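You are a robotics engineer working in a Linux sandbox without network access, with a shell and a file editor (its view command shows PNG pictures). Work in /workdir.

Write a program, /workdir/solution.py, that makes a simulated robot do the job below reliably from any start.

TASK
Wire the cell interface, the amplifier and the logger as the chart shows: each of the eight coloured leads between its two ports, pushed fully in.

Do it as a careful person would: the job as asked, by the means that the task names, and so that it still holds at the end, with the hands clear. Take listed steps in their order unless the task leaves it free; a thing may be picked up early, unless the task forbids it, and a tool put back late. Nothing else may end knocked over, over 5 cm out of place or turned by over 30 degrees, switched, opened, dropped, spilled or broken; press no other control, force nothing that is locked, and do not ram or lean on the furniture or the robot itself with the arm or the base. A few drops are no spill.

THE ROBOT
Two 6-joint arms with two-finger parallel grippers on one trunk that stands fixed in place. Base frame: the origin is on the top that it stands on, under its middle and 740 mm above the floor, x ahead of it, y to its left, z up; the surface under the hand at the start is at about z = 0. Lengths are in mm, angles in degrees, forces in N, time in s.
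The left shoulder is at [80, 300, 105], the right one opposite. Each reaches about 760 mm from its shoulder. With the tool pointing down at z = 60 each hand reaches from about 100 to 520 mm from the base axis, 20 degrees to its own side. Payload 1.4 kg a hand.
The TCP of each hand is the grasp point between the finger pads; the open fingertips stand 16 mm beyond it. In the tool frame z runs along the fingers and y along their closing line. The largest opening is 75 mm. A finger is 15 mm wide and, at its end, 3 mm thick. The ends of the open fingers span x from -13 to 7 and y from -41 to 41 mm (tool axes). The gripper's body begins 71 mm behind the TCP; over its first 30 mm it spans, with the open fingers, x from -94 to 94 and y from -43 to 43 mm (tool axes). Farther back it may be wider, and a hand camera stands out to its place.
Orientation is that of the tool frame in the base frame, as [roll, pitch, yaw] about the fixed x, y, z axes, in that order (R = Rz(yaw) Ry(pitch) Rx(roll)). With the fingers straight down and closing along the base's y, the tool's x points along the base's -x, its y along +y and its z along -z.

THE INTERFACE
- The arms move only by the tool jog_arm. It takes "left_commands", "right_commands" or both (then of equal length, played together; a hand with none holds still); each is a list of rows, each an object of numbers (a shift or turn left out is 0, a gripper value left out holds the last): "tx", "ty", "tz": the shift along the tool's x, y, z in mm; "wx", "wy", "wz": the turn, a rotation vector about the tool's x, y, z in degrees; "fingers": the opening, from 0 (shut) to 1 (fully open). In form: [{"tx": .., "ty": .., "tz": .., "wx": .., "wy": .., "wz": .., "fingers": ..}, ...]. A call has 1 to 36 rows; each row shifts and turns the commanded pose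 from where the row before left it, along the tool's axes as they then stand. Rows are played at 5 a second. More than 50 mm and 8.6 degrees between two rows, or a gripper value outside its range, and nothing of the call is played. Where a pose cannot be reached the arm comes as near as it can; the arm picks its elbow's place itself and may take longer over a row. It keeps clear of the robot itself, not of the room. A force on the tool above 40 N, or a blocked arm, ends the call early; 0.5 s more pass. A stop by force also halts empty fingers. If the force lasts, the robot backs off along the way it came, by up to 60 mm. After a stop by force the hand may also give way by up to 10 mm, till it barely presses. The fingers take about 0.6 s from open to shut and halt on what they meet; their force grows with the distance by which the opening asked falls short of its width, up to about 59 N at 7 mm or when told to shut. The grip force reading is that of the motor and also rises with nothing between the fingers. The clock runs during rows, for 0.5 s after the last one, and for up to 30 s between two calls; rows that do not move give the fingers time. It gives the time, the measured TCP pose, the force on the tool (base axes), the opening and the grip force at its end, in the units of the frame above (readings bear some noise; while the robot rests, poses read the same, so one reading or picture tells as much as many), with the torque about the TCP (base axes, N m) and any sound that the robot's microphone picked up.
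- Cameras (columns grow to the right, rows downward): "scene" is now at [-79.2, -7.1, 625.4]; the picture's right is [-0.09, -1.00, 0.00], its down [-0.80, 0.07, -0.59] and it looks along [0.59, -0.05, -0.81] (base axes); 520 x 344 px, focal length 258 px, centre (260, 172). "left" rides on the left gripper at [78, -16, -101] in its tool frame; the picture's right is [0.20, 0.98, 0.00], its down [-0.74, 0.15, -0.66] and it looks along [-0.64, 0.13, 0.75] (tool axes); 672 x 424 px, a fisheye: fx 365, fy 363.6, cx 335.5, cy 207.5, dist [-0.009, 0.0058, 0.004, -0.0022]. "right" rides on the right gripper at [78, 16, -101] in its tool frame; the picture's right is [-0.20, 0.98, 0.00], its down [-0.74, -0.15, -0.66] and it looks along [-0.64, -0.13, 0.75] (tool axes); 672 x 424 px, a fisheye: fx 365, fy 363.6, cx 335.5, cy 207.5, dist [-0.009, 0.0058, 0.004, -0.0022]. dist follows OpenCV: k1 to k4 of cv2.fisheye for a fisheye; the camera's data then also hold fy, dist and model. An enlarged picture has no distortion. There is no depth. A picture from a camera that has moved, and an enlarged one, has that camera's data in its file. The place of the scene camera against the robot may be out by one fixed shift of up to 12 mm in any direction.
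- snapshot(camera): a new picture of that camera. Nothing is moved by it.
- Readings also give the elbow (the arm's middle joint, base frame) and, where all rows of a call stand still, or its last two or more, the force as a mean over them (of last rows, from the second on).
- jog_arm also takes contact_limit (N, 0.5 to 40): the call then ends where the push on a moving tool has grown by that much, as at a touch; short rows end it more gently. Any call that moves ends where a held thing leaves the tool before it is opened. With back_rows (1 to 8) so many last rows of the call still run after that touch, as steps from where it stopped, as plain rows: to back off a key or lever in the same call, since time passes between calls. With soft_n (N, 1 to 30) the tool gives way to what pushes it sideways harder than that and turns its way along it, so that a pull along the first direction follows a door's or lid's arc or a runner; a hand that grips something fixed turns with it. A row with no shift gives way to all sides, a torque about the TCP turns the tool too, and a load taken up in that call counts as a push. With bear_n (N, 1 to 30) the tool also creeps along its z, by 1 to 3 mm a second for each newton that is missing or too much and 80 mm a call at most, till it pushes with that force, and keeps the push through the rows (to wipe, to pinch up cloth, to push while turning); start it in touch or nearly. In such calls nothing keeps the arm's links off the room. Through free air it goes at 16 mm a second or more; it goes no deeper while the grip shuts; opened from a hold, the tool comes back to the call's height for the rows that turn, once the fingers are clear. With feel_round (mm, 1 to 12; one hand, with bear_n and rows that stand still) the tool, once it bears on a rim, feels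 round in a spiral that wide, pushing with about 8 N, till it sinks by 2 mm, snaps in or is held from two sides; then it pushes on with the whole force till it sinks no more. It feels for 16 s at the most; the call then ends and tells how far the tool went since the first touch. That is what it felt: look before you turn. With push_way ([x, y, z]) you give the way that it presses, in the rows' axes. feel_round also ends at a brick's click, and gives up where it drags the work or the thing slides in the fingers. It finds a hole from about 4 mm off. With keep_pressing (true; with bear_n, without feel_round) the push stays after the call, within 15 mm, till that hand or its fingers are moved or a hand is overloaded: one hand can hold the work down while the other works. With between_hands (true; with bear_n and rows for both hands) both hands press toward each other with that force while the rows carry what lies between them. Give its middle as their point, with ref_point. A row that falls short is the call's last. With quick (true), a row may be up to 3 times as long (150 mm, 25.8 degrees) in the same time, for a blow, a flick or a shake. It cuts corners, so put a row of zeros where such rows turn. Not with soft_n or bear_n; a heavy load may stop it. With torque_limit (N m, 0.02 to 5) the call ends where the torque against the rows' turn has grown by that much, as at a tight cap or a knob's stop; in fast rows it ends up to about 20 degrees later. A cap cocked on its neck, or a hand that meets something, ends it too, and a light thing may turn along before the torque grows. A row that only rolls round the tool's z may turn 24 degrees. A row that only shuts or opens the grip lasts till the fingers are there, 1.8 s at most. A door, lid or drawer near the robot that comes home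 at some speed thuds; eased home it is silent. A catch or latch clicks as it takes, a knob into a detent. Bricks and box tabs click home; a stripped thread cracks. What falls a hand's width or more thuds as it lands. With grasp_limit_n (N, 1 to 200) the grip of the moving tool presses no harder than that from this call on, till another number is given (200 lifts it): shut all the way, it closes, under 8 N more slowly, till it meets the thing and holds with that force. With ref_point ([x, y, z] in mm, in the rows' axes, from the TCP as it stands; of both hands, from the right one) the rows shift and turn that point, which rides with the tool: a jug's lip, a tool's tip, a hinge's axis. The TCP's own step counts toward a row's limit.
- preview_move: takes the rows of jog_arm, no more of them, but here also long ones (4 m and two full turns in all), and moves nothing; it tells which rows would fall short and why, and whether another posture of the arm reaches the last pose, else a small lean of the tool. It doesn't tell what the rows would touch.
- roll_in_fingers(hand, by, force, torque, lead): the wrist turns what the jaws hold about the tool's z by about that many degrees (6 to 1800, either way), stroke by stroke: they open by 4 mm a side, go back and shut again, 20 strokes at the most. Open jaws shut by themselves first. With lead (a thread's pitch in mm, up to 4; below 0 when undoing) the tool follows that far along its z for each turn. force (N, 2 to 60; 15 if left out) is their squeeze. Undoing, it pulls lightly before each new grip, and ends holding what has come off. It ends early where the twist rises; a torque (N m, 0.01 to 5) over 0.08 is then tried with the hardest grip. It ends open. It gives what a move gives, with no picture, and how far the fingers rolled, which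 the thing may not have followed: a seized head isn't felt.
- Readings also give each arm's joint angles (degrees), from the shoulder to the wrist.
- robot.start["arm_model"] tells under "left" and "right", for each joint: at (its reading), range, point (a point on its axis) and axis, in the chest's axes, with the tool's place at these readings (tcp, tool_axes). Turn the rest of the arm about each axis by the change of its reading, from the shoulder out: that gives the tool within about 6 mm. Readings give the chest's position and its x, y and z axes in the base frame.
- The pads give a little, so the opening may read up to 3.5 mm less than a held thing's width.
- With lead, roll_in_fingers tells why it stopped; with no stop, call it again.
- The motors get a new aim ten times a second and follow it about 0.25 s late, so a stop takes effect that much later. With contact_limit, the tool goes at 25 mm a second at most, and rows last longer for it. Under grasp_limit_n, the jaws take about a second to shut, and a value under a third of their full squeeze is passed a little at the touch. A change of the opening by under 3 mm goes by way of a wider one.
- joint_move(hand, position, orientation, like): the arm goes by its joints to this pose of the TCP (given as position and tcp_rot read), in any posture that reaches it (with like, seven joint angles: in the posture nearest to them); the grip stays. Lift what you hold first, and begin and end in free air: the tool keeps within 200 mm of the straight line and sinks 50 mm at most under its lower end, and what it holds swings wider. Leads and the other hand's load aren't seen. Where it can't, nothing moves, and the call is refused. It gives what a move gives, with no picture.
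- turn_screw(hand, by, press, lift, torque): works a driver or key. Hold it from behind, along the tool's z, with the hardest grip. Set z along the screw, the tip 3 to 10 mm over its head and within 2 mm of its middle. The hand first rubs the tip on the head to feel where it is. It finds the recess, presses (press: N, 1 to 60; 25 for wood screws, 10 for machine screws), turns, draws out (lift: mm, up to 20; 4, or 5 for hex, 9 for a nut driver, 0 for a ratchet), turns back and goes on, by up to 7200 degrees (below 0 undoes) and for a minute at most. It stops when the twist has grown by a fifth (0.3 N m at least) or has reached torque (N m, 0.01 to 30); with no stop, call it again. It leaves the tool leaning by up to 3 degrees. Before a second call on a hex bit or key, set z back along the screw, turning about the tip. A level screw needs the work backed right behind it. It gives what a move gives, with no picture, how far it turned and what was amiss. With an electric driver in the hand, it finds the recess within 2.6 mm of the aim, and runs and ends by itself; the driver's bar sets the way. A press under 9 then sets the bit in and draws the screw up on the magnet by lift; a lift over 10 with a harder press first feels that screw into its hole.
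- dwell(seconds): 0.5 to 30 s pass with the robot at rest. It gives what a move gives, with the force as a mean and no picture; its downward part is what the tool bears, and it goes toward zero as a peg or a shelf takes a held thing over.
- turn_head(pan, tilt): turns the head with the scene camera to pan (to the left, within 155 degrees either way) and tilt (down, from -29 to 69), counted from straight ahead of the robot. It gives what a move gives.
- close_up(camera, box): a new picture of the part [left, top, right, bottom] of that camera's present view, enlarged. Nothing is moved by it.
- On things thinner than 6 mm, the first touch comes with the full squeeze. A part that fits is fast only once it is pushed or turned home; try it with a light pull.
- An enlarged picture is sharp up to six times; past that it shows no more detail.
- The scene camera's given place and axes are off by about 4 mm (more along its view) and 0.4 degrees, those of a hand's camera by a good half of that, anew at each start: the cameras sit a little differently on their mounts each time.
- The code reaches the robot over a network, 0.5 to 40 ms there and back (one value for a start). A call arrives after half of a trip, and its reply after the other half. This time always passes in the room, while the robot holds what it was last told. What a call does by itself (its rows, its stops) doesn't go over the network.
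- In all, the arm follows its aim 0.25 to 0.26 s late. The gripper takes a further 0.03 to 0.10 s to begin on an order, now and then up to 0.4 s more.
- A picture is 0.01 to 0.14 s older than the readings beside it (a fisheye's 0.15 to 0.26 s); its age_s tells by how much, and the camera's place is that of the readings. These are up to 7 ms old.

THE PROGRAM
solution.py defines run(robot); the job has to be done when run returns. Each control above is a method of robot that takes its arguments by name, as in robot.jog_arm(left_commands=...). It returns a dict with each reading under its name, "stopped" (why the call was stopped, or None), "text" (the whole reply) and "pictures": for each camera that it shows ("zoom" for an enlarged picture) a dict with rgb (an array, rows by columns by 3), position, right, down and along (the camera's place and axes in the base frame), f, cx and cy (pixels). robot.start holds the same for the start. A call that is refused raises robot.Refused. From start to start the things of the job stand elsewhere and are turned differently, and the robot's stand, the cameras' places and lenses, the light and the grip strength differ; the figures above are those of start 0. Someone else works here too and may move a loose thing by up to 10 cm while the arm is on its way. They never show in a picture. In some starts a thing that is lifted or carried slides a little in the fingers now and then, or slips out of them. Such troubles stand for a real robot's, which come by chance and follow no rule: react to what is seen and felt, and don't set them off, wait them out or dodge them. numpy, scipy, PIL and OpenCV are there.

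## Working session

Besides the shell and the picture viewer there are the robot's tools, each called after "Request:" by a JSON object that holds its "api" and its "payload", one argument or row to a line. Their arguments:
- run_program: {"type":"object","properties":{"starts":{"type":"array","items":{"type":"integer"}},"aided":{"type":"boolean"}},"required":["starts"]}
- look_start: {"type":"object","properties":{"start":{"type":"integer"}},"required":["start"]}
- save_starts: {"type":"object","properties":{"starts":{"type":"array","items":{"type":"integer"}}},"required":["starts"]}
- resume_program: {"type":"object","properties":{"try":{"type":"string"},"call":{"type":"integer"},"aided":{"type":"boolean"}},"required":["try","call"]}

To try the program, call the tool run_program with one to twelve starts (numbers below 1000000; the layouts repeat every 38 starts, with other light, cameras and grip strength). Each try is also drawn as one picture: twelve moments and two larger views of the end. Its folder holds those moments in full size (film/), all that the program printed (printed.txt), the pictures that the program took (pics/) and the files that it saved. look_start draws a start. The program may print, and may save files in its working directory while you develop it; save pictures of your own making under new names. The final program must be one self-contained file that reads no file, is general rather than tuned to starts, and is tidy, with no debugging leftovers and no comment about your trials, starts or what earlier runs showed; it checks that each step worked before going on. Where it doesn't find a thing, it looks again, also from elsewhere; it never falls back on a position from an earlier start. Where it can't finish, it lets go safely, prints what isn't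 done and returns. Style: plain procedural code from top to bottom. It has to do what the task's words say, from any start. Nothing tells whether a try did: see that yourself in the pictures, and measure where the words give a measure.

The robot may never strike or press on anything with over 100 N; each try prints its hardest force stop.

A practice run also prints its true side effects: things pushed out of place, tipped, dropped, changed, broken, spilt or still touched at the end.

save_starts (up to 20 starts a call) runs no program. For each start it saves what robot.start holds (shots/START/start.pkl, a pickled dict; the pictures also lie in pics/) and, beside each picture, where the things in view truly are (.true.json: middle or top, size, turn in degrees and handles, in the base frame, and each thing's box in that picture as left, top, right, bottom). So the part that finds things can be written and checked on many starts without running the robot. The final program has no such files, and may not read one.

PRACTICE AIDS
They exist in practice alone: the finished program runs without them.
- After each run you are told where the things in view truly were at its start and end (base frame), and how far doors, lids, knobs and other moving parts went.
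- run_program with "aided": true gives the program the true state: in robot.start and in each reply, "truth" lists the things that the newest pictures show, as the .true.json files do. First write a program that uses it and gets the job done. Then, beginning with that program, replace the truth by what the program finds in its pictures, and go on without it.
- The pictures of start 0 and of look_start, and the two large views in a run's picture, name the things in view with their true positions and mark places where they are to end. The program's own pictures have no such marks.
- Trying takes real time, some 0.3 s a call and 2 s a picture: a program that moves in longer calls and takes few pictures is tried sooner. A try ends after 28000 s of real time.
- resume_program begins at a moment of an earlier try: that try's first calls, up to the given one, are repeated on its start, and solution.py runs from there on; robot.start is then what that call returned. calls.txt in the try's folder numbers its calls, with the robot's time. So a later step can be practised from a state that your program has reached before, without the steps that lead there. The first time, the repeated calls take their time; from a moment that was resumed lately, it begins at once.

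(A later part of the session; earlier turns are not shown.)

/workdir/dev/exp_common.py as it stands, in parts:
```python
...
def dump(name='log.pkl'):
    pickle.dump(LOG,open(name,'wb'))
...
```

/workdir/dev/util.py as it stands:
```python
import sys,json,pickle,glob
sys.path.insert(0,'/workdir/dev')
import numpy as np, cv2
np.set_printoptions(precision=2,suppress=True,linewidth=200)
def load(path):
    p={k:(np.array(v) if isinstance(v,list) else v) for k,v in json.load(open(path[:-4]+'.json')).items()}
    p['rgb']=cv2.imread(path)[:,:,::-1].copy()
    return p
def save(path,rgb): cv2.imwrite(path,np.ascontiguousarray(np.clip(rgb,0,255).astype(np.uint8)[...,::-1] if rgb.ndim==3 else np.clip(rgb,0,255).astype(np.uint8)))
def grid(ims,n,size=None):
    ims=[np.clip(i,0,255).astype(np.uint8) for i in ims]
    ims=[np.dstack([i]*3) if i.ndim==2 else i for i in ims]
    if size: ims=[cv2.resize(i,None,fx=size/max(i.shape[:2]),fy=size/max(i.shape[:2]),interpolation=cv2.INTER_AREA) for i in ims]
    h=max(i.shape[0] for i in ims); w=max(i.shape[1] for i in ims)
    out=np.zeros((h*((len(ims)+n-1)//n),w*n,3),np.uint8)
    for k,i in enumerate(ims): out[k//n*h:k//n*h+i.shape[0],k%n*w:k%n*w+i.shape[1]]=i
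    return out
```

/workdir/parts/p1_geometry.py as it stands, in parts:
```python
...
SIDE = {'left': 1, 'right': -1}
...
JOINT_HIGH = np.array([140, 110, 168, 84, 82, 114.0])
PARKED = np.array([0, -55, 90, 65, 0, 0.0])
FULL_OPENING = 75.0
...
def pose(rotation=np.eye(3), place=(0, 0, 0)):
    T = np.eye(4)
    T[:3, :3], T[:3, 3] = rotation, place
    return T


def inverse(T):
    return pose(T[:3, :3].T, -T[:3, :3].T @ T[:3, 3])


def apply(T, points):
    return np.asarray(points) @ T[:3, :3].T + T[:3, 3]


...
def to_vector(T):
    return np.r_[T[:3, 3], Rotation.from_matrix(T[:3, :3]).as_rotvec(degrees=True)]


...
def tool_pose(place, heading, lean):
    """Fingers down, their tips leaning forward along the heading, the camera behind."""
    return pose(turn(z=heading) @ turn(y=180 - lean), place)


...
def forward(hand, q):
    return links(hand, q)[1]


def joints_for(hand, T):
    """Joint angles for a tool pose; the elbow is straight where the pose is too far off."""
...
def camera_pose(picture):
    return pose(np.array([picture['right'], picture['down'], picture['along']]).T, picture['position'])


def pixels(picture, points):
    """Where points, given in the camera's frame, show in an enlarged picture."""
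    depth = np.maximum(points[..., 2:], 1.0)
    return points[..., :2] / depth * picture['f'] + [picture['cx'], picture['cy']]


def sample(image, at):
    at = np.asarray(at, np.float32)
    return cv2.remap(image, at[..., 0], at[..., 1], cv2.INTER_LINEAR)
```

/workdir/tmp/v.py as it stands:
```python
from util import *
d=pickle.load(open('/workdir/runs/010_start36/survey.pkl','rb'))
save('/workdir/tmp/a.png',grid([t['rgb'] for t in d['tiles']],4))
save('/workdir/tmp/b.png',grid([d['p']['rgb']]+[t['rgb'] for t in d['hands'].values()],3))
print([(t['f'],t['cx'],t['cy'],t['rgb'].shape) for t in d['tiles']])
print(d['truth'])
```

View /workdir/tmp/a.png

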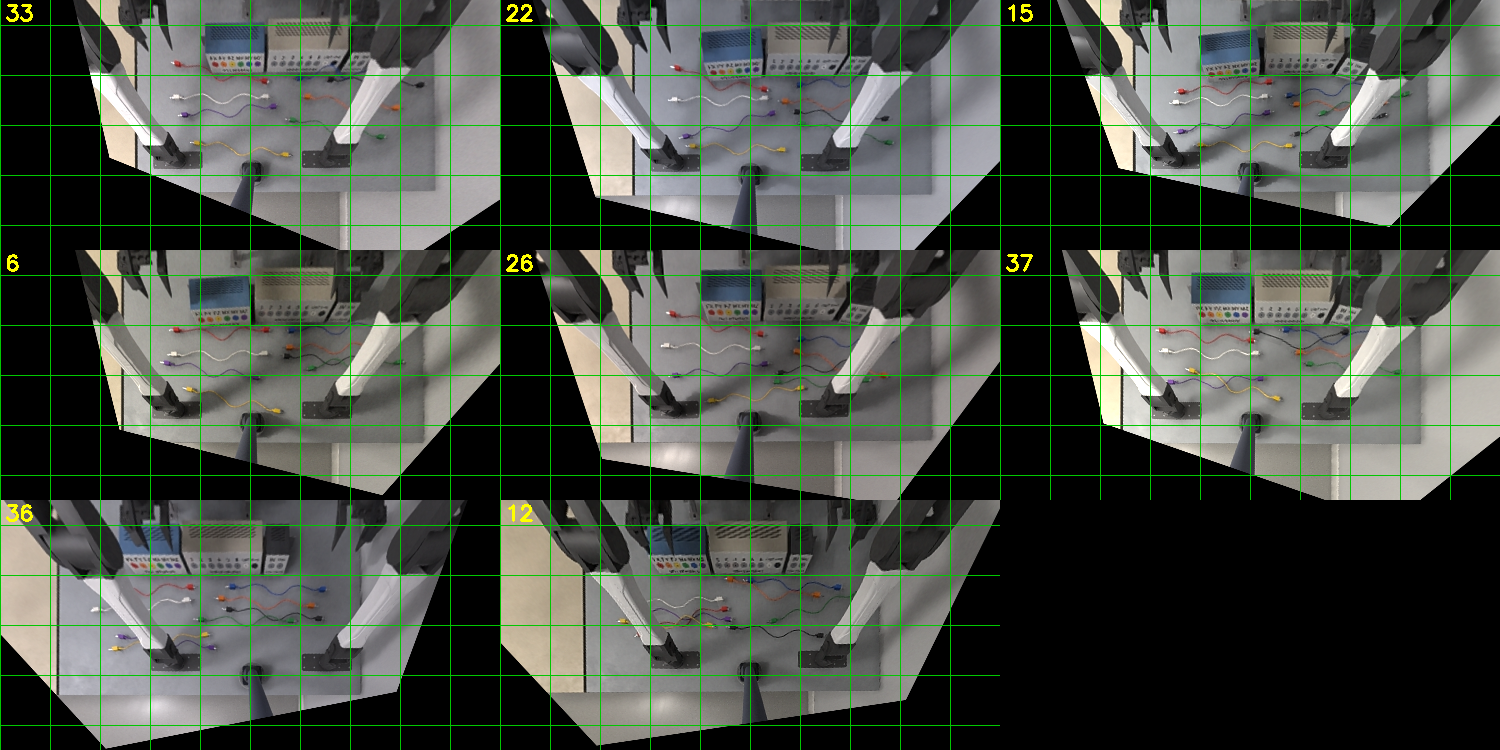

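View /workdir/tmp/b.png

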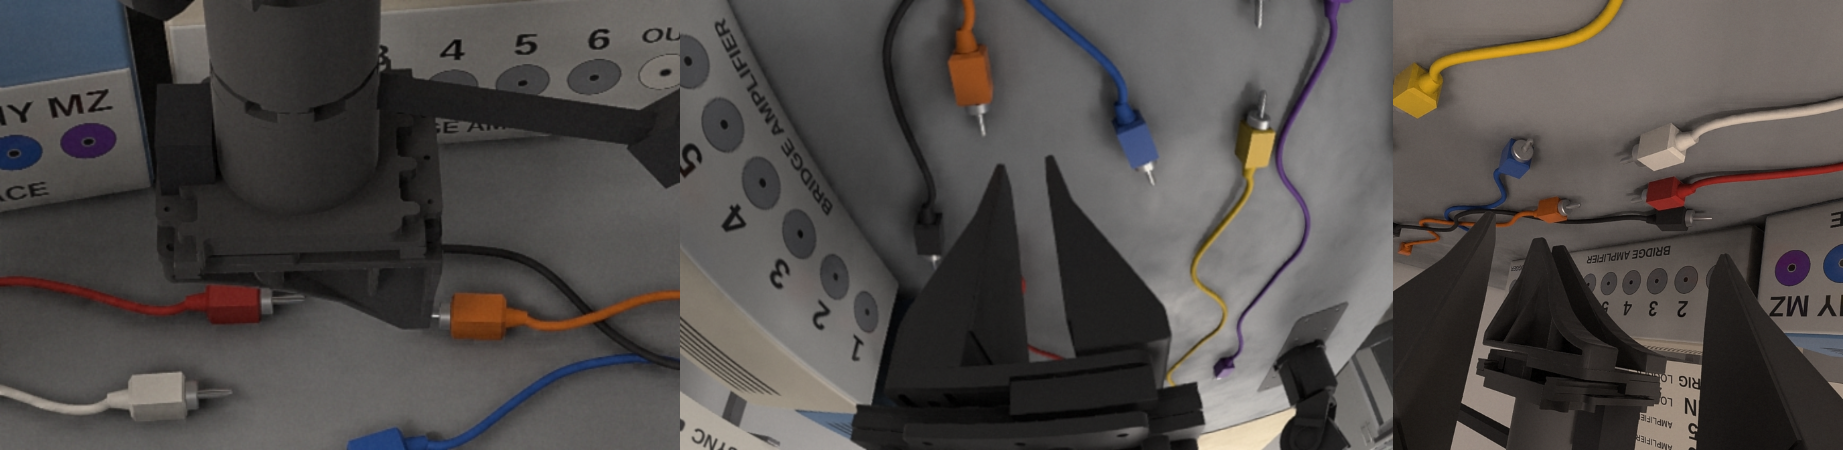

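```bash
cd /workdir && echo $PYTHONPATH; cp tmp/v.py dev/v.py; python dev/v.py
```

```text
[(747.5, 909.8, 282.4, (344, 520, 3)), (747.5, 476.6, 282.4, (344, 520, 3)), (747.5, 43.4, 282.4, (344, 520, 3)), (747.5, -389.8, 282.4, (344, 520, 3)), (747.5, 909.8, -54.6, (344, 520, 3)), (747.5, 476.6, -54.6, (344, 520, 3)), (747.5, 43.4, -54.6, (344, 520, 3)), (747.5, -389.8, -54.6, (344, 520, 3))]
[{'name': 'yellow plug', 'centre': [111.0, 537.0, 7.0], 'size': [14.0, 14.0, 51.0], 'yaw': -132.0, 'tilt': 90, 'foot_top_z': [0.0, 14.0]}, {'name': 'yellow plug', 'centre': [168.0, 177.0, 7.0], 'size': [14.0, 14.0, 51.0], 'yaw': -30.0, 'tilt': 90, 'foot_top_z': [0.0, 14.0]}, {'name': 'purple plug', 'centre': [160.0, 514.0, 7.0], 'size': [14.0, 14.0, 51.0], 'yaw': -85.0, 'tilt': 90, 'foot_top_z': [0.0, 14.0]}, {'name': 'purple plug', 'centre': [116.0, 152.0, 7.0], 'size': [14.0, 14.0, 51.0], 'yaw': -115.0, 'tilt': 90, 'foot_top_z': [0.0, 14.0]}, {'name': 'white plug', 'centre': [264.0, 611.0, 7.0], 'size': [14.0, 14.0, 51.0], 'yaw': -63.0, 'tilt': 90, 'foot_top_z': [0.0, 14.0]}, {'name': 'white plug', 'centre': [303.0, 248.0, 7.0], 'size': [14.0, 14.0, 51.0], 'yaw': -99.0, 'tilt': 90, 'foot_top_z': [0.0, 14.0]}, {'name': 'red plug', 'centre': [347.0, 599.0, 7.0], 'size': [14.0, 14.0, 51.0], 'yaw': -72.0, 'tilt': 90, 'foot_top_z': [0.0, 14.0]}, {'name': 'red plug', 'centre': [355.0, 234.0, 7.0], 'size': [14.0, 14.0, 51.0], 'yaw': -108.0, 'tilt': 90, 'foot_top_z': [0.0, 14.0]}, {'name': 'green plug', 'centre': [228.0, 203.0, 7.0], 'size': [14.0, 14.0, 51.0], 'yaw': -11.0, 'tilt': 90, 'foot_top_z': [0.0, 14.0]}, {'name': 'green plug', 'centre': [223.0, -161.0, 7.0], 'size': [14.0, 14.0, 51.0], 'yaw': -135.0, 'tilt': 90, 'foot_top_z': [0.0, 14.0]}]
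```

View /workdir/tmp/a.png

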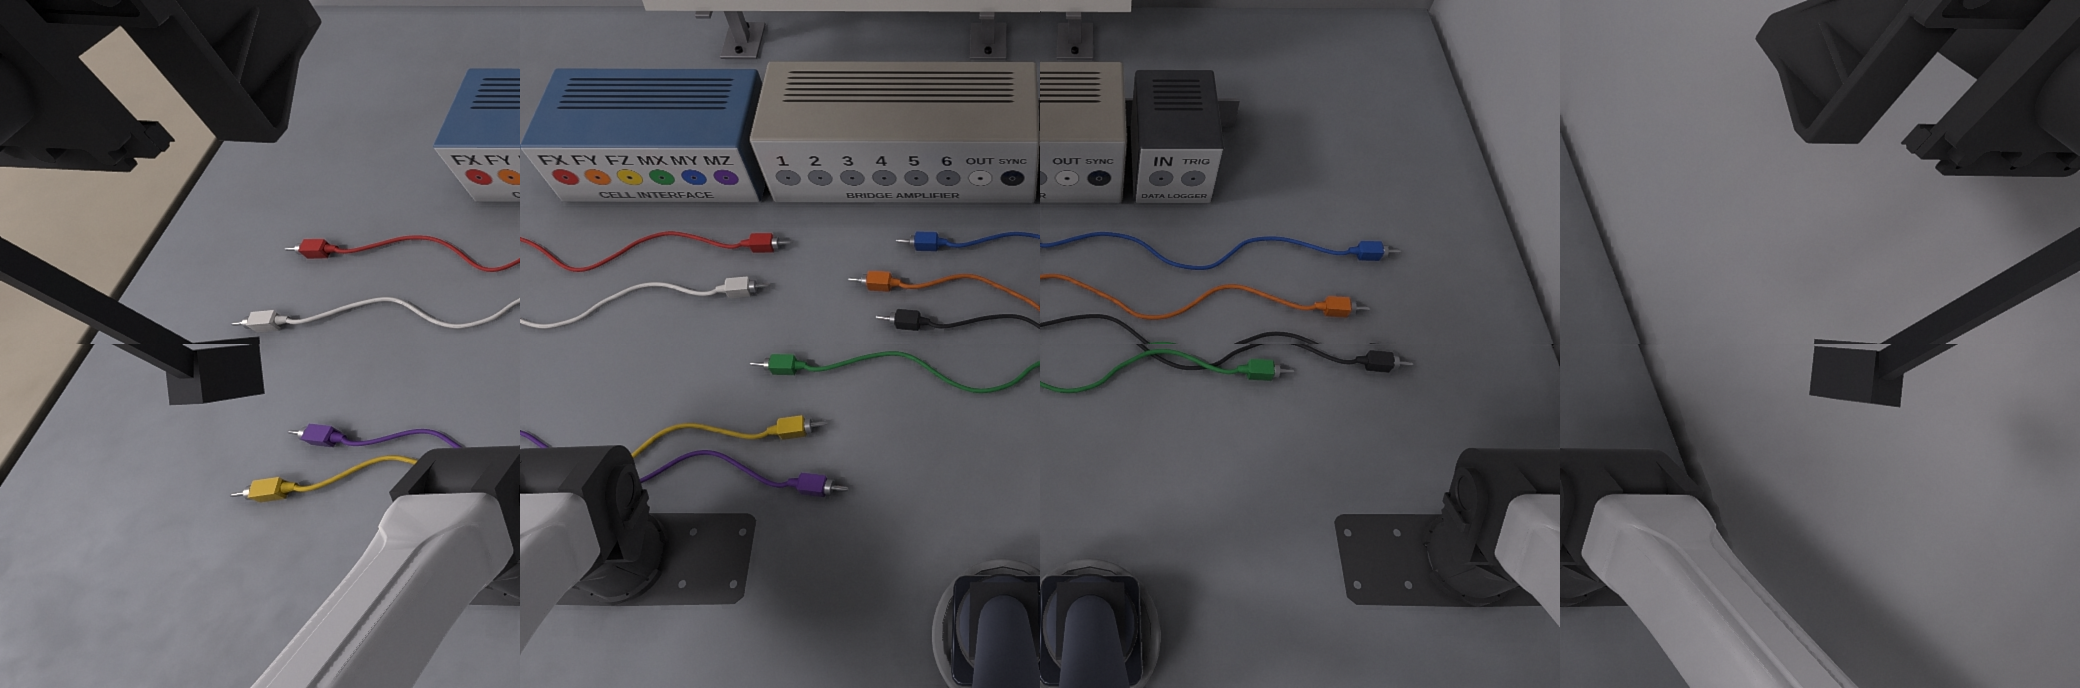

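View /workdir/tmp/b.png

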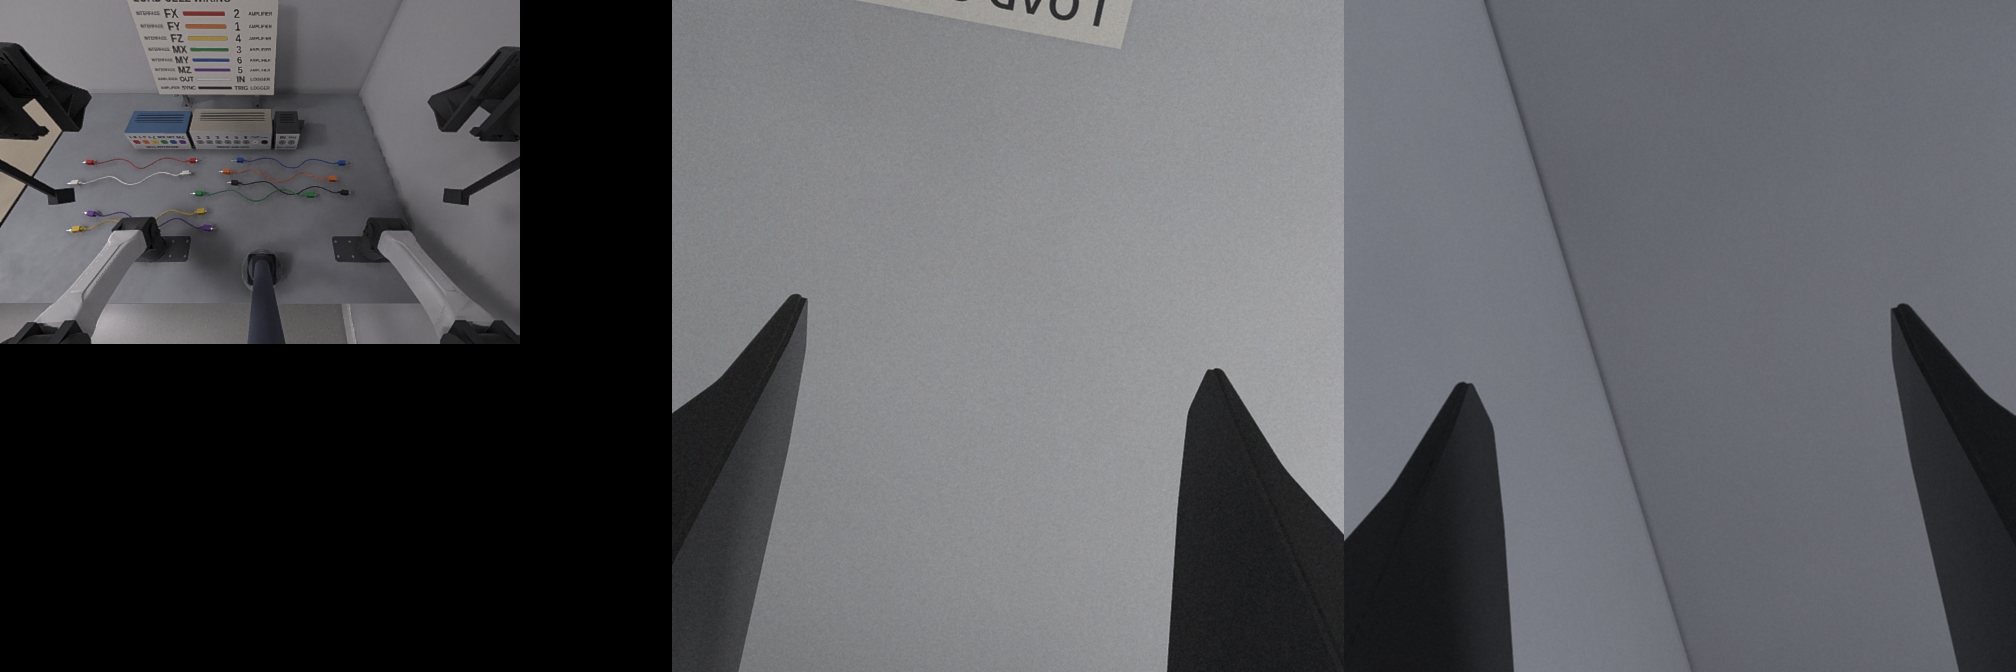

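```bash
cd /workdir && sed -i 's/PARKED = np.array(\[0, -55, 90, 65, 0, 0.0\])/PARKED = np.array([0, -55, 76, 62, 0, 0.0])/' parts/p1_geometry.py && cat > dev/e7.py <<'E'
import pickle
AIM={}
def read_pose(r,h): return pose(Rotation.from_euler('xyz',r[h+'_tcp_rot'],degrees=True).as_matrix(),r[h+'_position'])
def row(A,B): return dict(zip(('tx','ty','tz','wx','wy','wz'),map(float,to_vector(inverse(A)@B))))
def both(robot,goals,n):
    cmds={}
    for h,q1 in goals.items():
        q0=joints_for(h,AIM[h])
        Ts=[AIM[h]]+[forward(h,q0+(q1-q0)*k/n) for k in range(1,n+1)]
        cmds[h+'_commands']=[row(a,b) for a,b in zip(Ts,Ts[1:])]+[{'tx':0.}]*2
        AIM[h]=Ts[-1]
    r=robot.jog_arm(**cmds)
    if r['stopped'] or 'reach' in r['text'] or 'short' in r['text']: print(r['text'])
    return r
def scene_mosaic(robot, corners, focus=900):
    whole = robot.snapshot(camera='scene')['pictures']['scene']
    size, zoom = np.array(whole['rgb'].shape[1::-1]), focus / whole['f']
    at = pixels(whole, apply(inverse(camera_pose(whole)), corners)) * zoom
    last = np.floor(size * zoom - size)
    low, high = np.clip(at.min(0).round(), 0, last), np.clip(at.max(0).round() - size, 0, last)
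    high = np.maximum(low, high)
    steps = [np.linspace(a, b, int(np.ceil((b - a) / n)) + 1).round() for a, b, n in zip(low, high, size)]
    rgb = np.zeros((*(high - low + size).astype(int)[::-1], 3), np.uint8)
    tiles = []
    for top in steps[1]:
        for left in steps[0]:
            box = np.array([left, top, left + size[0], top + size[1]]) / zoom
            r=robot.close_up(camera='scene', box=box.tolist())
            for t in r.get('truth',[]):
                if 'plug' in t['name']: TRUTH[(t['name'],tuple(t['centre']))]=t
            tiles.append(r['pictures']['zoom'])
            u, v = int(left - low[0]), int(top - low[1])
            rgb[v:v + size[1], u:u + size[0]] = tiles[-1]['rgb']
            OFF.append((round(tiles[-1]['cx']+u,1),round(tiles[-1]['cy']+v,1),tiles[-1]['f']))
    return dict(tiles[0], rgb=rgb), whole
TRUTH={};OFF=[]
def run(robot):
    for h in SIDE: AIM[h]=read_pose(robot.start,h)
    both(robot,{h:joints_for(h,tool_pose([380,300*SIDE[h],190],0,20)) for h in SIDE},5)
    s=both(robot,{h:PARKED for h in SIDE},19)
    robot.turn_head(pan=0,tilt=60)
    m,p=scene_mosaic(robot,[[x,y,z] for x,z in ((25,0),(500,90)) for y in (-750,750)])
    print(len(OFF),set(OFF))
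    hands={h:robot.close_up(camera=h,box=[190,60,480,260])['pictures']['zoom'] for h in SIDE}
    pickle.dump(dict(p=p,m=m,truth=list(TRUTH.values()),hands=hands,s=s),open('survey.pkl','wb'))
E
cat parts/p1_geometry.py dev/e7.py > solution.py
```

```text
(no output)
```

Request:
{"api": "run_program", "payload": {
  "starts": [10,33,22,15,6,26,37,12,0,36,1,2],
  "aided": true
}}

```text
start 10: the program ran to its end; ended at 8 s after 14 calls; force stops 0; side effects: none; picture: runs/011_start10/film.png
truly, at the start (base frame, mm): yellow lead middle [142.0, 107.0, 3.0]; yellow plug middle [172.0, 287.0, 7.0], turned -85.0 degrees; yellow plug middle [110.0, -73.0, 7.0], turned -121.0 degrees; purple lead middle [207.0, 121.0, 3.0]; purple plug middle [212.0, 304.0, 7.0], turned -78.0 degrees; purple plug middle [200.0, -61.0, 7.0], turned -113.0 degrees; white lead middle [248.0, 80.0, 3.0]; white plug middle [246.0, 262.0, 7.0], turned -68.0 degrees; white plug middle [249.0, -103.0, 7.0], turned -105.0 degrees; red lead middle [314.0, 128.0, 3.0]; red plug middle [342.0, 309.0, 7.0], turned -82.0 degrees; red plug middle [285.0, -52.0, 7.0], turned -119.0 degrees; green lead middle [157.0, -289.0, 3.0]; green plug middle [161.0, -106.0, 7.0], turned -70.0 degrees; green plug middle [152.0, -471.0, 7.0], turned -107.0 degrees; black lead middle [211.0, -373.0, 3.0]
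truly, at the end (base frame, mm): yellow lead middle [142.0, 107.0, 3.0]; yellow plug middle [172.0, 287.0, 7.0], turned -85.0 degrees; yellow plug middle [110.0, -73.0, 7.0], turned -121.0 degrees; purple lead middle [207.0, 121.0, 3.0]; purple plug middle [212.0, 304.0, 7.0], turned -78.0 degrees; purple plug middle [200.0, -61.0, 7.0], turned -113.0 degrees; white lead middle [248.0, 80.0, 3.0]; white plug middle [246.0, 262.0, 7.0], turned -68.0 degrees; white plug middle [249.0, -103.0, 7.0], turned -105.0 degrees; red lead middle [314.0, 128.0, 3.0]; red plug middle [342.0, 309.0, 7.0], turned -82.0 degrees; red plug middle [285.0, -52.0, 7.0], turned -119.0 degrees; green lead middle [157.0, -289.0, 3.0]; green plug middle [161.0, -106.0, 7.0], turned -70.0 degrees; green plug middle [152.0, -471.0, 7.0], turned -107.0 degrees; black lead middle [211.0, -373.0, 3.0]
8 {(941.6, 294.8, 899.3), (941.4, 294.8, 900.2), (940.5, 294.8, 899.3), (941.5, 294.8, 900.2), (941.2, 294.8, 899.3), (941.5, 294.7, 899.6), (941.8, 294.8, 899.3), (941.3, 294.8, 900.2)}

start 33: the program ran to its end; ended at 8 s after 16 calls; force stops 0; side effects: none; picture: runs/011_start33/film.png
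truly, at the start (base frame, mm): yellow lead middle [102.0, 42.0, 3.0]; yellow plug middle [127.0, 223.0, 7.0], turned -84.0 degrees; yellow plug middle [76.0, -138.0, 7.0], turned -119.0 degrees; purple lead middle [255.0, 90.0, 3.0]; purple plug middle [239.0, 272.0, 7.0], turned -71.0 degrees; purple plug middle [270.0, -91.0, 7.0], turned -106.0 degrees; white lead middle [309.0, 121.0, 3.0]; white plug middle [309.0, 304.0, 7.0], turned -69.0 degrees; white plug middle [307.0, -61.0, 7.0], turned -106.0 degrees; red lead middle [406.0, 122.0, 3.0]; red plug middle [444.0, 300.0, 7.0], turned -84.0 degrees; red plug middle [370.0, -57.0, 7.0], turned -123.0 degrees; green lead middle [181.0, -337.0, 3.0]; green plug middle [216.0, -158.0, 7.0], turned -80.0 degrees; green plug middle [145.0, -516.0, 7.0], turned -117.0 degrees; black lead middle [363.0, -493.0, 3.0]
truly, at the end (base frame, mm): yellow lead middle [102.0, 42.0, 3.0]; yellow plug middle [127.0, 223.0, 7.0], turned -84.0 degrees; yellow plug middle [76.0, -138.0, 7.0], turned -119.0 degrees; purple lead middle [255.0, 90.0, 3.0]; purple plug middle [239.0, 272.0, 7.0], turned -71.0 degrees; purple plug middle [270.0, -91.0, 7.0], turned -106.0 degrees; white lead middle [309.0, 121.0, 3.0]; white plug middle [309.0, 304.0, 7.0], turned -69.0 degrees; white plug middle [307.0, -61.0, 7.0], turned -106.0 degrees; red lead middle [406.0, 122.0, 3.0]; red plug middle [444.0, 300.0, 7.0], turned -84.0 degrees; red plug middle [370.0, -57.0, 7.0], turned -123.0 degrees; green lead middle [181.0, -337.0, 3.0]; green plug middle [216.0, -158.0, 7.0], turned -80.0 degrees; green plug middle [145.0, -516.0, 7.0], turned -117.0 degrees; black lead middle [363.0, -493.0, 3.0]
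10 {(1141.1, 292.9, 899.8), (1140.8, 292.9, 899.8), (1141.0, 292.7, 899.8), (1141.1, 292.7, 899.8), (1141.0, 292.9, 899.8), (1140.8, 292.7, 899.8)}

start 22: the program ran to its end; ended at 9 s after 16 calls; force stops 0; side effects: none; picture: runs/011_start22/film.png
truly, at the start (base frame, mm): yellow lead middle [118.0, 51.0, 3.0]; yellow plug middle [126.0, 233.0, 7.0], turned -78.0 degrees; yellow plug middle [109.0, -131.0, 7.0], turned -114.0 degrees; purple lead middle [211.0, 84.0, 3.0]; purple plug middle [163.0, 261.0, 7.0], turned -61.0 degrees; purple plug middle [257.0, -92.0, 7.0], turned -97.0 degrees; white lead middle [312.0, 120.0, 3.0]; white plug middle [309.0, 302.0, 7.0], turned -68.0 degrees; white plug middle [314.0, -63.0, 7.0], turned -104.0 degrees; red lead middle [385.0, 118.0, 3.0]; red plug middle [437.0, 293.0, 7.0], turned -83.0 degrees; red plug middle [351.0, -61.0, 7.0], turned -129.0 degrees; green lead middle [177.0, -380.0, 3.0]; green plug middle [215.0, -201.0, 7.0], turned -81.0 degrees; green plug middle [137.0, -557.0, 7.0], turned -118.0 degrees; black lead middle [248.0, -363.0, 3.0]
truly, at the end (base frame, mm): yellow lead middle [118.0, 51.0, 3.0]; yellow plug middle [126.0, 233.0, 7.0], turned -78.0 degrees; yellow plug middle [109.0, -131.0, 7.0], turned -114.0 degrees; purple lead middle [211.0, 84.0, 3.0]; purple plug middle [163.0, 261.0, 7.0], turned -61.0 degrees; purple plug middle [257.0, -92.0, 7.0], turned -97.0 degrees; white lead middle [312.0, 120.0, 3.0]; white plug middle [309.0, 302.0, 7.0], turned -68.0 degrees; white plug middle [314.0, -63.0, 7.0], turned -104.0 degrees; red lead middle [385.0, 118.0, 3.0]; red plug middle [437.0, 293.0, 7.0], turned -83.0 degrees; red plug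 middle [351.0, -61.0, 7.0], turned -129.0 degrees; green lead middle [177.0, -380.0, 3.0]; green plug middle [215.0, -201.0, 7.0], turned -81.0 degrees; green plug middle [137.0, -557.0, 7.0], turned -118.0 degrees; black lead middle [248.0, -363.0, 3.0]
10 {(1144.1, 294.6, 899.8), (1143.6, 294.6, 899.8), (1143.9, 294.4, 899.8), (1143.6, 294.4, 899.8), (1143.9, 294.6, 899.8), (1143.8, 294.6, 899.8), (1144.0, 294.4, 899.8), (1144.0, 294.6, 899.8), (1143.8, 294.4, 899.8), (1144.1, 294.4, 899.8)}

start 15: the program ran to its end; ended at 8 s after 14 calls; force stops 0; side effects: none; picture: runs/011_start15/film.png
truly, at the start (base frame, mm): yellow lead middle [118.0, 19.0, 3.0]; yellow plug middle [120.0, 202.0, 7.0], turned -77.0 degrees; yellow plug middle [115.0, -163.0, 7.0], turned -112.0 degrees; purple lead middle [213.0, 102.0, 3.0]; purple plug middle [173.0, 281.0, 7.0], turned -64.0 degrees; purple plug middle [251.0, -76.0, 7.0], turned -99.0 degrees; white lead middle [303.0, 115.0, 3.0]; white plug middle [290.0, 297.0, 7.0], turned -65.0 degrees; white plug middle [314.0, -67.0, 7.0], turned -102.0 degrees; red lead middle [356.0, 97.0, 3.0]; red plug middle [335.0, 278.0, 7.0], turned -67.0 degrees; red plug middle [375.0, -85.0, 7.0], turned -104.0 degrees; green lead middle [288.0, -462.0, 4.0]; green plug middle [245.0, -289.0, 7.0], turned -67.0 degrees; green plug middle [325.0, -639.0, 7.0], turned -127.0 degrees; black lead middle [201.0, -365.0, 3.0]
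truly, at the end (base frame, mm): yellow lead middle [118.0, 19.0, 3.0]; yellow plug middle [120.0, 202.0, 7.0], turned -77.0 degrees; yellow plug middle [115.0, -163.0, 7.0], turned -112.0 degrees; purple lead middle [213.0, 102.0, 3.0]; purple plug middle [173.0, 281.0, 7.0], turned -64.0 degrees; purple plug middle [251.0, -76.0, 7.0], turned -99.0 degrees; white lead middle [303.0, 115.0, 3.0]; white plug middle [290.0, 297.0, 7.0], turned -65.0 degrees; white plug middle [314.0, -67.0, 7.0], turned -102.0 degrees; red lead middle [356.0, 97.0, 3.0]; red plug middle [335.0, 278.0, 7.0], turned -67.0 degrees; red plug middle [375.0, -85.0, 7.0], turned -104.0 degrees; green lead middle [288.0, -462.0, 4.0]; green plug middle [245.0, -289.0, 7.0], turned -67.0 degrees; green plug middle [325.0, -639.0, 7.0], turned -127.0 degrees; black lead middle [201.0, -365.0, 3.0]
8 {(987.9, 295.4, 899.7), (987.6, 295.5, 899.7), (987.6, 295.4, 899.7), (987.2, 295.5, 899.7), (988.1, 295.4, 899.7), (987.9, 295.5, 899.7), (987.2, 295.4, 899.7), (988.1, 295.5, 899.7)}

start 6: the program ran to its end; ended at 8 s after 14 calls; force stops 0; side effects: none; picture: runs/011_start6/film.png
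truly, at the start (base frame, mm): yellow lead middle [98.0, 73.0, 3.0]; yellow plug middle [140.0, 251.0, 7.0], turned -90.0 degrees; yellow plug middle [53.0, -104.0, 7.0], turned -125.0 degrees; purple lead middle [216.0, 160.0, 3.0]; purple plug middle [244.0, 340.0, 7.0], turned -85.0 degrees; purple plug middle [187.0, -20.0, 7.0], turned -120.0 degrees; white lead middle [280.0, 128.0, 3.0]; white plug middle [278.0, 310.0, 7.0], turned -68.0 degrees; white plug middle [281.0, -55.0, 7.0], turned -105.0 degrees; red lead middle [370.0, 121.0, 3.0]; red plug middle [375.0, 304.0, 7.0], turned -68.0 degrees; red plug middle [376.0, -61.0, 7.0], turned -112.0 degrees; green lead middle [244.0, -405.0, 4.0]; green plug middle [222.0, -227.0, 7.0], turned -73.0 degrees; green plug middle [249.0, -586.0, 7.0], turned -158.0 degrees; black lead middle [262.0, -315.0, 3.0]
truly, at the end (base frame, mm): yellow lead middle [98.0, 73.0, 3.0]; yellow plug middle [140.0, 251.0, 7.0], turned -90.0 degrees; yellow plug middle [53.0, -104.0, 7.0], turned -125.0 degrees; purple lead middle [216.0, 160.0, 3.0]; purple plug middle [244.0, 340.0, 7.0], turned -85.0 degrees; purple plug middle [187.0, -20.0, 7.0], turned -120.0 degrees; white lead middle [280.0, 128.0, 3.0]; white plug middle [278.0, 310.0, 7.0], turned -68.0 degrees; white plug middle [281.0, -55.0, 7.0], turned -105.0 degrees; red lead middle [370.0, 121.0, 3.0]; red plug middle [375.0, 304.0, 7.0], turned -68.0 degrees; red plug middle [376.0, -61.0, 7.0], turned -112.0 degrees; green lead middle [244.0, -405.0, 4.0]; green plug middle [222.0, -227.0, 7.0], turned -73.0 degrees; green plug middle [249.0, -586.0, 7.0], turned -158.0 degrees; black lead middle [262.0, -315.0, 3.0]
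8 {(962.8, 294.1, 899.7), (963.0, 294.0, 899.7), (962.8, 294.0, 899.7), (962.9, 294.0, 899.7), (962.9, 294.1, 899.7), (963.0, 294.1, 899.7)}

start 26: the program ran to its end; ended at 8 s after 16 calls; force stops 0; side effects: none; picture: runs/011_start26/film.png
truly, at the start (base frame, mm): yellow lead middle [117.0, -29.0, 3.0]; yellow plug middle [93.0, 152.0, 7.0], turned -68.0 degrees; yellow plug middle [140.0, -210.0, 7.0], turned -104.0 degrees; purple lead middle [216.0, 112.0, 3.0]; purple plug middle [194.0, 293.0, 7.0], turned -69.0 degrees; purple plug middle [238.0, -69.0, 7.0], turned -105.0 degrees; white lead middle [304.0, 141.0, 3.0]; white plug middle [310.0, 324.0, 7.0], turned -71.0 degrees; white plug middle [296.0, -41.0, 7.0], turned -107.0 degrees; red lead middle [396.0, 124.0, 3.0]; red plug middle [437.0, 302.0, 7.0], turned -86.0 degrees; red plug middle [353.0, -54.0, 7.0], turned -123.0 degrees; green lead middle [169.0, -289.0, 3.0]; green plug middle [166.0, -106.0, 7.0], turned -68.0 degrees; green plug middle [170.0, -471.0, 7.0], turned -105.0 degrees; black lead middle [226.0, -303.0, 5.0]
truly, at the end (base frame, mm): yellow lead middle [117.0, -29.0, 3.0]; yellow plug middle [93.0, 152.0, 7.0], turned -68.0 degrees; yellow plug middle [140.0, -210.0, 7.0], turned -104.0 degrees; purple lead middle [216.0, 112.0, 3.0]; purple plug middle [194.0, 293.0, 7.0], turned -69.0 degrees; purple plug middle [238.0, -69.0, 7.0], turned -105.0 degrees; white lead middle [304.0, 141.0, 3.0]; white plug middle [310.0, 324.0, 7.0], turned -71.0 degrees; white plug middle [296.0, -41.0, 7.0], turned -107.0 degrees; red lead middle [396.0, 124.0, 3.0]; red plug middle [437.0, 302.0, 7.0], turned -86.0 degrees; red plug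 middle [353.0, -54.0, 7.0], turned -123.0 degrees; green lead middle [169.0, -289.0, 3.0]; green plug middle [166.0, -106.0, 7.0], turned -68.0 degrees; green plug middle [170.0, -471.0, 7.0], turned -105.0 degrees; black lead middle [226.0, -303.0, 5.0]
10 {(1076.8, 292.9, 899.0), (1077.3, 292.6, 899.8), (1078.3, 292.9, 899.0), (1077.2, 292.6, 899.8), (1076.3, 292.9, 899.0), (1077.2, 292.9, 899.0), (1077.5, 292.6, 899.8), (1077.6, 292.9, 899.0)}

start 37: the program ran to its end; ended at 8 s after 16 calls; force stops 0; side effects: none; picture: runs/011_start37/film.png
truly, at the start (base frame, mm): yellow lead middle [161.0, 68.0, 5.0]; yellow plug middle [217.0, 239.0, 7.0], turned -115.0 degrees; yellow plug middle [107.0, -104.0, 7.0], turned -129.0 degrees; purple lead middle [176.0, 141.0, 3.0]; purple plug middle [171.0, 323.0, 7.0], turned -67.0 degrees; purple plug middle [187.0, -40.0, 7.0], turned -115.0 degrees; white lead middle [290.0, 161.0, 3.0]; white plug middle [293.0, 344.0, 7.0], turned -70.0 degrees; white plug middle [286.0, -21.0, 7.0], turned -106.0 degrees; red lead middle [357.0, 178.0, 3.0]; red plug middle [374.0, 360.0, 7.0], turned -79.0 degrees; red plug middle [338.0, -3.0, 7.0], turned -115.0 degrees; green lead middle [232.0, -408.0, 3.0]; green plug middle [247.0, -225.0, 7.0], turned -74.0 degrees; green plug middle [216.0, -589.0, 7.0], turned -110.0 degrees; black lead middle [342.0, -196.0, 4.0]
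truly, at the end (base frame, mm): yellow lead middle [161.0, 68.0, 5.0]; yellow plug middle [217.0, 239.0, 7.0], turned -115.0 degrees; yellow plug middle [107.0, -104.0, 7.0], turned -129.0 degrees; purple lead middle [176.0, 141.0, 3.0]; purple plug middle [171.0, 323.0, 7.0], turned -67.0 degrees; purple plug middle [187.0, -40.0, 7.0], turned -115.0 degrees; white lead middle [290.0, 161.0, 3.0]; white plug middle [293.0, 344.0, 7.0], turned -70.0 degrees; white plug middle [286.0, -21.0, 7.0], turned -106.0 degrees; red lead middle [357.0, 178.0, 3.0]; red plug middle [374.0, 360.0, 7.0], turned -79.0 degrees; red plug middle [338.0, -3.0, 7.0], turned -115.0 degrees; green lead middle [232.0, -408.0, 3.0]; green plug middle [247.0, -225.0, 7.0], turned -74.0 degrees; green plug middle [216.0, -589.0, 7.0], turned -110.0 degrees; black lead middle [342.0, -196.0, 4.0]
10 {(1141.9, 295.2, 900.3), (1141.4, 295.2, 900.3), (1141.9, 295.0, 900.3), (1141.6, 295.1, 899.5), (1141.9, 295.1, 899.5), (1141.4, 295.0, 900.3), (1141.2, 295.1, 899.5)}

start 12: the program ran to its end; ended at 8 s after 16 calls; force stops 0; side effects: none; picture: runs/011_start12/film.png
truly, at the start (base frame, mm): yellow lead middle [213.0, 328.0, 6.0]; yellow plug middle [215.0, 508.0, 7.0], turned -24.0 degrees; yellow plug middle [195.0, 152.0, 7.0], turned -106.0 degrees; purple lead middle [243.0, 263.0, 3.0]; purple plug middle [249.0, 447.0, 7.0], turned 39.0 degrees; purple plug middle [221.0, 79.0, 7.0], turned 171.0 degrees; white lead middle [294.0, 293.0, 3.0]; white plug middle [285.0, 476.0, 7.0], turned -66.0 degrees; white plug middle [302.0, 111.0, 7.0], turned -103.0 degrees; red lead middle [221.0, 267.0, 5.0]; red plug middle [263.0, 92.0, 7.0], turned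 -93.0 degrees; green lead middle [270.0, -269.0, 3.0]; green plug middle [213.0, -96.0, 7.0], turned -51.0 degrees; green plug middle [325.0, -443.0, 7.0], turned -87.0 degrees; black lead middle [173.0, -112.0, 3.0]; black plug middle [190.0, 70.0, 7.0], turned -75.0 degrees
truly, at the end (base frame, mm): yellow lead middle [213.0, 328.0, 6.0]; yellow plug middle [215.0, 508.0, 7.0], turned -24.0 degrees; yellow plug middle [195.0, 152.0, 7.0], turned -106.0 degrees; purple lead middle [243.0, 263.0, 3.0]; purple plug middle [249.0, 447.0, 7.0], turned 39.0 degrees; purple plug middle [221.0, 79.0, 7.0], turned 171.0 degrees; white lead middle [294.0, 293.0, 3.0]; white plug middle [285.0, 476.0, 7.0], turned -66.0 degrees; white plug middle [302.0, 111.0, 7.0], turned -103.0 degrees; red lead middle [221.0, 267.0, 5.0]; red plug middle [162.0, 439.0, 7.0], turned -69.0 degrees; red plug middle [263.0, 92.0, 7.0], turned -93.0 degrees; green lead middle [270.0, -269.0, 3.0]; green plug middle [213.0, -96.0, 7.0], turned -51.0 degrees; green plug middle [325.0, -443.0, 7.0], turned -87.0 degrees; black lead middle [173.0, -112.0, 3.0]
10 {(1144.2, 292.6, 900.1), (1144.0, 292.6, 900.1), (1144.3, 292.7, 900.1), (1144.3, 292.6, 900.1), (1144.0, 292.7, 900.1), (1144.2, 292.7, 900.1)}

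start 0: the program ran to its end; ended at 8 s after 14 calls; force stops 0; side effects: none; picture: runs/011_start0/film.png
truly, at the start (base frame, mm): yellow lead middle [206.0, 156.0, 3.0]; yellow plug middle [223.0, 339.0, 7.0], turned -78.0 degrees; yellow plug middle [185.0, -25.0, 7.0], turned -112.0 degrees; purple lead middle [151.0, 73.0, 3.0]; purple plug middle [172.0, 256.0, 7.0], turned 147.0 degrees; purple plug middle [141.0, -110.0, 7.0], turned -177.0 degrees; white lead middle [290.0, 229.0, 3.0]; white plug middle [293.0, 412.0, 7.0], turned -70.0 degrees; white plug middle [286.0, 47.0, 7.0], turned -106.0 degrees; red lead middle [341.0, 196.0, 3.0]; red plug middle [351.0, 378.0, 7.0], turned -76.0 degrees; red plug middle [329.0, 14.0, 7.0], turned -113.0 degrees; green lead middle [174.0, -290.0, 3.0]; green plug middle [184.0, -107.0, 7.0], turned -72.0 degrees; green plug middle [163.0, -471.0, 7.0], turned -109.0 degrees; black lead middle [306.0, -171.0, 6.0]
truly, at the end (base frame, mm): yellow lead middle [206.0, 156.0, 3.0]; yellow plug middle [223.0, 339.0, 7.0], turned -78.0 degrees; yellow plug middle [185.0, -25.0, 7.0], turned -112.0 degrees; purple lead middle [151.0, 73.0, 3.0]; purple plug middle [172.0, 256.0, 7.0], turned 147.0 degrees; purple plug middle [141.0, -110.0, 7.0], turned -177.0 degrees; white lead middle [290.0, 229.0, 3.0]; white plug middle [293.0, 412.0, 7.0], turned -70.0 degrees; white plug middle [286.0, 47.0, 7.0], turned -106.0 degrees; red lead middle [341.0, 196.0, 3.0]; red plug middle [351.0, 378.0, 7.0], turned -76.0 degrees; red plug middle [329.0, 14.0, 7.0], turned -113.0 degrees; green lead middle [174.0, -290.0, 3.0]; green plug middle [184.0, -107.0, 7.0], turned -72.0 degrees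; green plug middle [163.0, -471.0, 7.0], turned -109.0 degrees; black lead middle [306.0, -171.0, 6.0]
8 {(908.8, 294.3, 899.3), (908.0, 294.1, 899.3), (909.2, 294.3, 899.3), (908.5, 294.3, 899.3), (908.0, 294.3, 899.3), (909.2, 294.1, 899.3), (908.8, 294.1, 899.3), (908.5, 294.1, 899.3)}

start 36: the program ran to its end; ended at 8 s after 16 calls; force stops 0; side effects: none; picture: runs/011_start36/film.png
truly, at the start (base frame, mm): yellow lead middle [140.0, 357.0, 4.0]; yellow plug middle [111.0, 537.0, 7.0], turned -132.0 degrees; yellow plug middle [168.0, 177.0, 7.0], turned -30.0 degrees; purple lead middle [139.0, 333.0, 3.0]; purple plug middle [160.0, 514.0, 7.0], turned -85.0 degrees; purple plug middle [116.0, 152.0, 7.0], turned -115.0 degrees; white lead middle [284.0, 429.0, 3.0]; white plug middle [264.0, 611.0, 7.0], turned -63.0 degrees; white plug middle [303.0, 248.0, 7.0], turned -99.0 degrees; red lead middle [352.0, 417.0, 3.0]; red plug middle [347.0, 599.0, 7.0], turned -72.0 degrees; red plug middle [355.0, 234.0, 7.0], turned -108.0 degrees; green lead middle [227.0, 20.0, 4.0]; green plug middle [228.0, 203.0, 7.0], turned -11.0 degrees; green plug middle [223.0, -161.0, 7.0], turned -135.0 degrees; black lead middle [250.0, -89.0, 3.0]
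truly, at the end (base frame, mm): yellow lead middle [140.0, 357.0, 4.0]; yellow plug middle [111.0, 537.0, 7.0], turned -132.0 degrees; yellow plug middle [168.0, 177.0, 7.0], turned -30.0 degrees; purple lead middle [139.0, 333.0, 3.0]; purple plug middle [160.0, 514.0, 7.0], turned -85.0 degrees; purple plug middle [116.0, 152.0, 7.0], turned -115.0 degrees; white lead middle [284.0, 429.0, 3.0]; white plug middle [264.0, 611.0, 7.0], turned -63.0 degrees; white plug middle [303.0, 248.0, 7.0], turned -99.0 degrees; red lead middle [352.0, 417.0, 3.0]; red plug middle [347.0, 599.0, 7.0], turned -72.0 degrees; red plug middle [355.0, 234.0, 7.0], turned -108.0 degrees; green lead middle [227.0, 20.0, 4.0]; green plug middle [228.0, 203.0, 7.0], turned -11.0 degrees; green plug middle [223.0, -161.0, 7.0], turned -135.0 degrees; black lead middle [250.0, -89.0, 3.0]
10 {(1095.6, 294.7, 900.2), (1095.4, 294.7, 900.2), (1095.6, 294.6, 900.2), (1095.4, 294.6, 900.2)}

start 1: the program ran to its end; ended at 8 s after 16 calls; force stops 0; side effects: none; picture: runs/011_start1/film.png
truly, at the start (base frame, mm): yellow lead middle [171.0, 125.0, 3.0]; yellow plug middle [201.0, 305.0, 7.0], turned -86.0 degrees; yellow plug middle [139.0, -55.0, 7.0], turned -121.0 degrees; purple lead middle [243.0, 215.0, 3.0]; purple plug middle [251.0, 397.0, 7.0], turned -78.0 degrees; purple plug middle [234.0, 33.0, 7.0], turned -114.0 degrees; white lead middle [295.0, 202.0, 3.0]; white plug middle [308.0, 385.0, 7.0], turned -73.0 degrees; white plug middle [280.0, 21.0, 7.0], turned -110.0 degrees; red lead middle [386.0, 156.0, 3.0]; red plug middle [450.0, 328.0, 7.0], turned -62.0 degrees; red plug middle [364.0, -27.0, 7.0], turned -135.0 degrees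; green lead middle [263.0, -362.0, 7.0]; green plug middle [231.0, -182.0, 7.0], turned -76.0 degrees; green plug middle [319.0, -536.0, 7.0], turned -79.0 degrees; black lead middle [260.0, -245.0, 3.0]
truly, at the end (base frame, mm): yellow lead middle [171.0, 125.0, 3.0]; yellow plug middle [201.0, 305.0, 7.0], turned -86.0 degrees; yellow plug middle [139.0, -55.0, 7.0], turned -121.0 degrees; purple lead middle [243.0, 215.0, 3.0]; purple plug middle [251.0, 397.0, 7.0], turned -78.0 degrees; purple plug middle [234.0, 33.0, 7.0], turned -114.0 degrees; white lead middle [295.0, 202.0, 3.0]; white plug middle [308.0, 385.0, 7.0], turned -73.0 degrees; white plug middle [280.0, 21.0, 7.0], turned -110.0 degrees; red lead middle [386.0, 156.0, 3.0]; red plug middle [450.0, 328.0, 7.0], turned -62.0 degrees; red plug middle [364.0, -27.0, 7.0], turned -135.0 degrees; green lead middle [263.0, -362.0, 7.0]; green plug middle [231.0, -182.0, 7.0], turned -76.0 degrees; green plug middle [319.0, -536.0, 7.0], turned -79.0 degrees; black lead middle [260.0, -245.0, 3.0]
10 {(1092.8, 293.6, 899.8), (1092.2, 293.6, 899.8), (1092.1, 293.7, 899.8), (1092.6, 293.6, 899.8), (1092.1, 293.6, 899.8), (1092.4, 293.7, 899.8), (1092.6, 293.7, 899.8), (1092.8, 293.7, 899.8), (1092.3, 293.7, 899.8), (1092.4, 293.6, 899.8)}

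start 2: the program ran to its end; ended at 8 s after 14 calls; force stops 0; side effects: none; picture: runs/011_start2/film.png
truly, at the start (base frame, mm): yellow lead middle [141.0, -14.0, 3.0]; yellow plug middle [108.0, 165.0, 7.0], turned -65.0 degrees; yellow plug middle [173.0, -194.0, 7.0], turned -101.0 degrees; purple lead middle [184.0, 83.0, 3.0]; purple plug middle [163.0, 264.0, 7.0], turned -70.0 degrees; purple plug middle [202.0, -99.0, 7.0], turned -105.0 degrees; white lead middle [359.0, 159.0, 3.0]; white plug middle [407.0, 335.0, 7.0], turned -84.0 degrees; white plug middle [310.0, -17.0, 7.0], turned -121.0 degrees; red lead middle [236.0, 82.0, 3.0]; red plug middle [234.0, 264.0, 7.0], turned -73.0 degrees; red plug middle [236.0, -100.0, 7.0], turned -109.0 degrees; green lead middle [191.0, -359.0, 3.0]; green plug middle [218.0, -178.0, 7.0], turned -78.0 degrees; green plug middle [163.0, -539.0, 7.0], turned -114.0 degrees; black lead middle [293.0, -450.0, 3.0]
truly, at the end (base frame, mm): yellow lead middle [141.0, -14.0, 3.0]; yellow plug middle [108.0, 165.0, 7.0], turned -65.0 degrees; yellow plug middle [173.0, -194.0, 7.0], turned -101.0 degrees; purple lead middle [184.0, 83.0, 3.0]; purple plug middle [163.0, 264.0, 7.0], turned -70.0 degrees; purple plug middle [202.0, -99.0, 7.0], turned -105.0 degrees; white lead middle [359.0, 159.0, 3.0]; white plug middle [407.0, 335.0, 7.0], turned -84.0 degrees; white plug middle [310.0, -17.0, 7.0], turned -121.0 degrees; red lead middle [236.0, 82.0, 3.0]; red plug middle [234.0, 264.0, 7.0], turned -73.0 degrees; red plug middle [236.0, -100.0, 7.0], turned -109.0 degrees; green lead middle [191.0, -359.0, 3.0]; green plug middle [218.0, -178.0, 7.0], turned -78.0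 degrees; green plug middle [163.0, -539.0, 7.0], turned -114.0 degrees; black lead middle [293.0, -450.0, 3.0]
8 {(935.3, 292.8, 899.5), (935.3, 292.6, 899.5), (935.0, 292.6, 899.5), (934.6, 292.6, 899.5), (935.7, 292.6, 899.5), (935.7, 292.8, 899.5), (935.0, 292.8, 899.5), (934.6, 292.8, 899.5)}
```

```bash
cd /workdir && cat > dev/v.py <<'E'
from util import *
exec(open('/workdir/parts/p1_geometry.py').read())
ims=[]
for f in sorted(glob.glob('/workdir/runs/011_*/survey.pkl')):
    d=pickle.load(open(f,'rb')); m=d['m']
    x,y=np.meshgrid(np.arange(600,0,-1.),np.arange(800,-800,-1.),indexing='ij')
    im=sample(m['rgb'],pixels(m,apply(inverse(camera_pose(m)),np.dstack([x,y,0*x]))))
    cv2.putText(im,f.split('/')[-2][4:],(10,40),0,1.3,(255,255,0),3)
    ims.append(im)
save('/workdir/tmp/a.png',grid(ims,2,1000))
E
python dev/v.py
```

```text
(no output)
```

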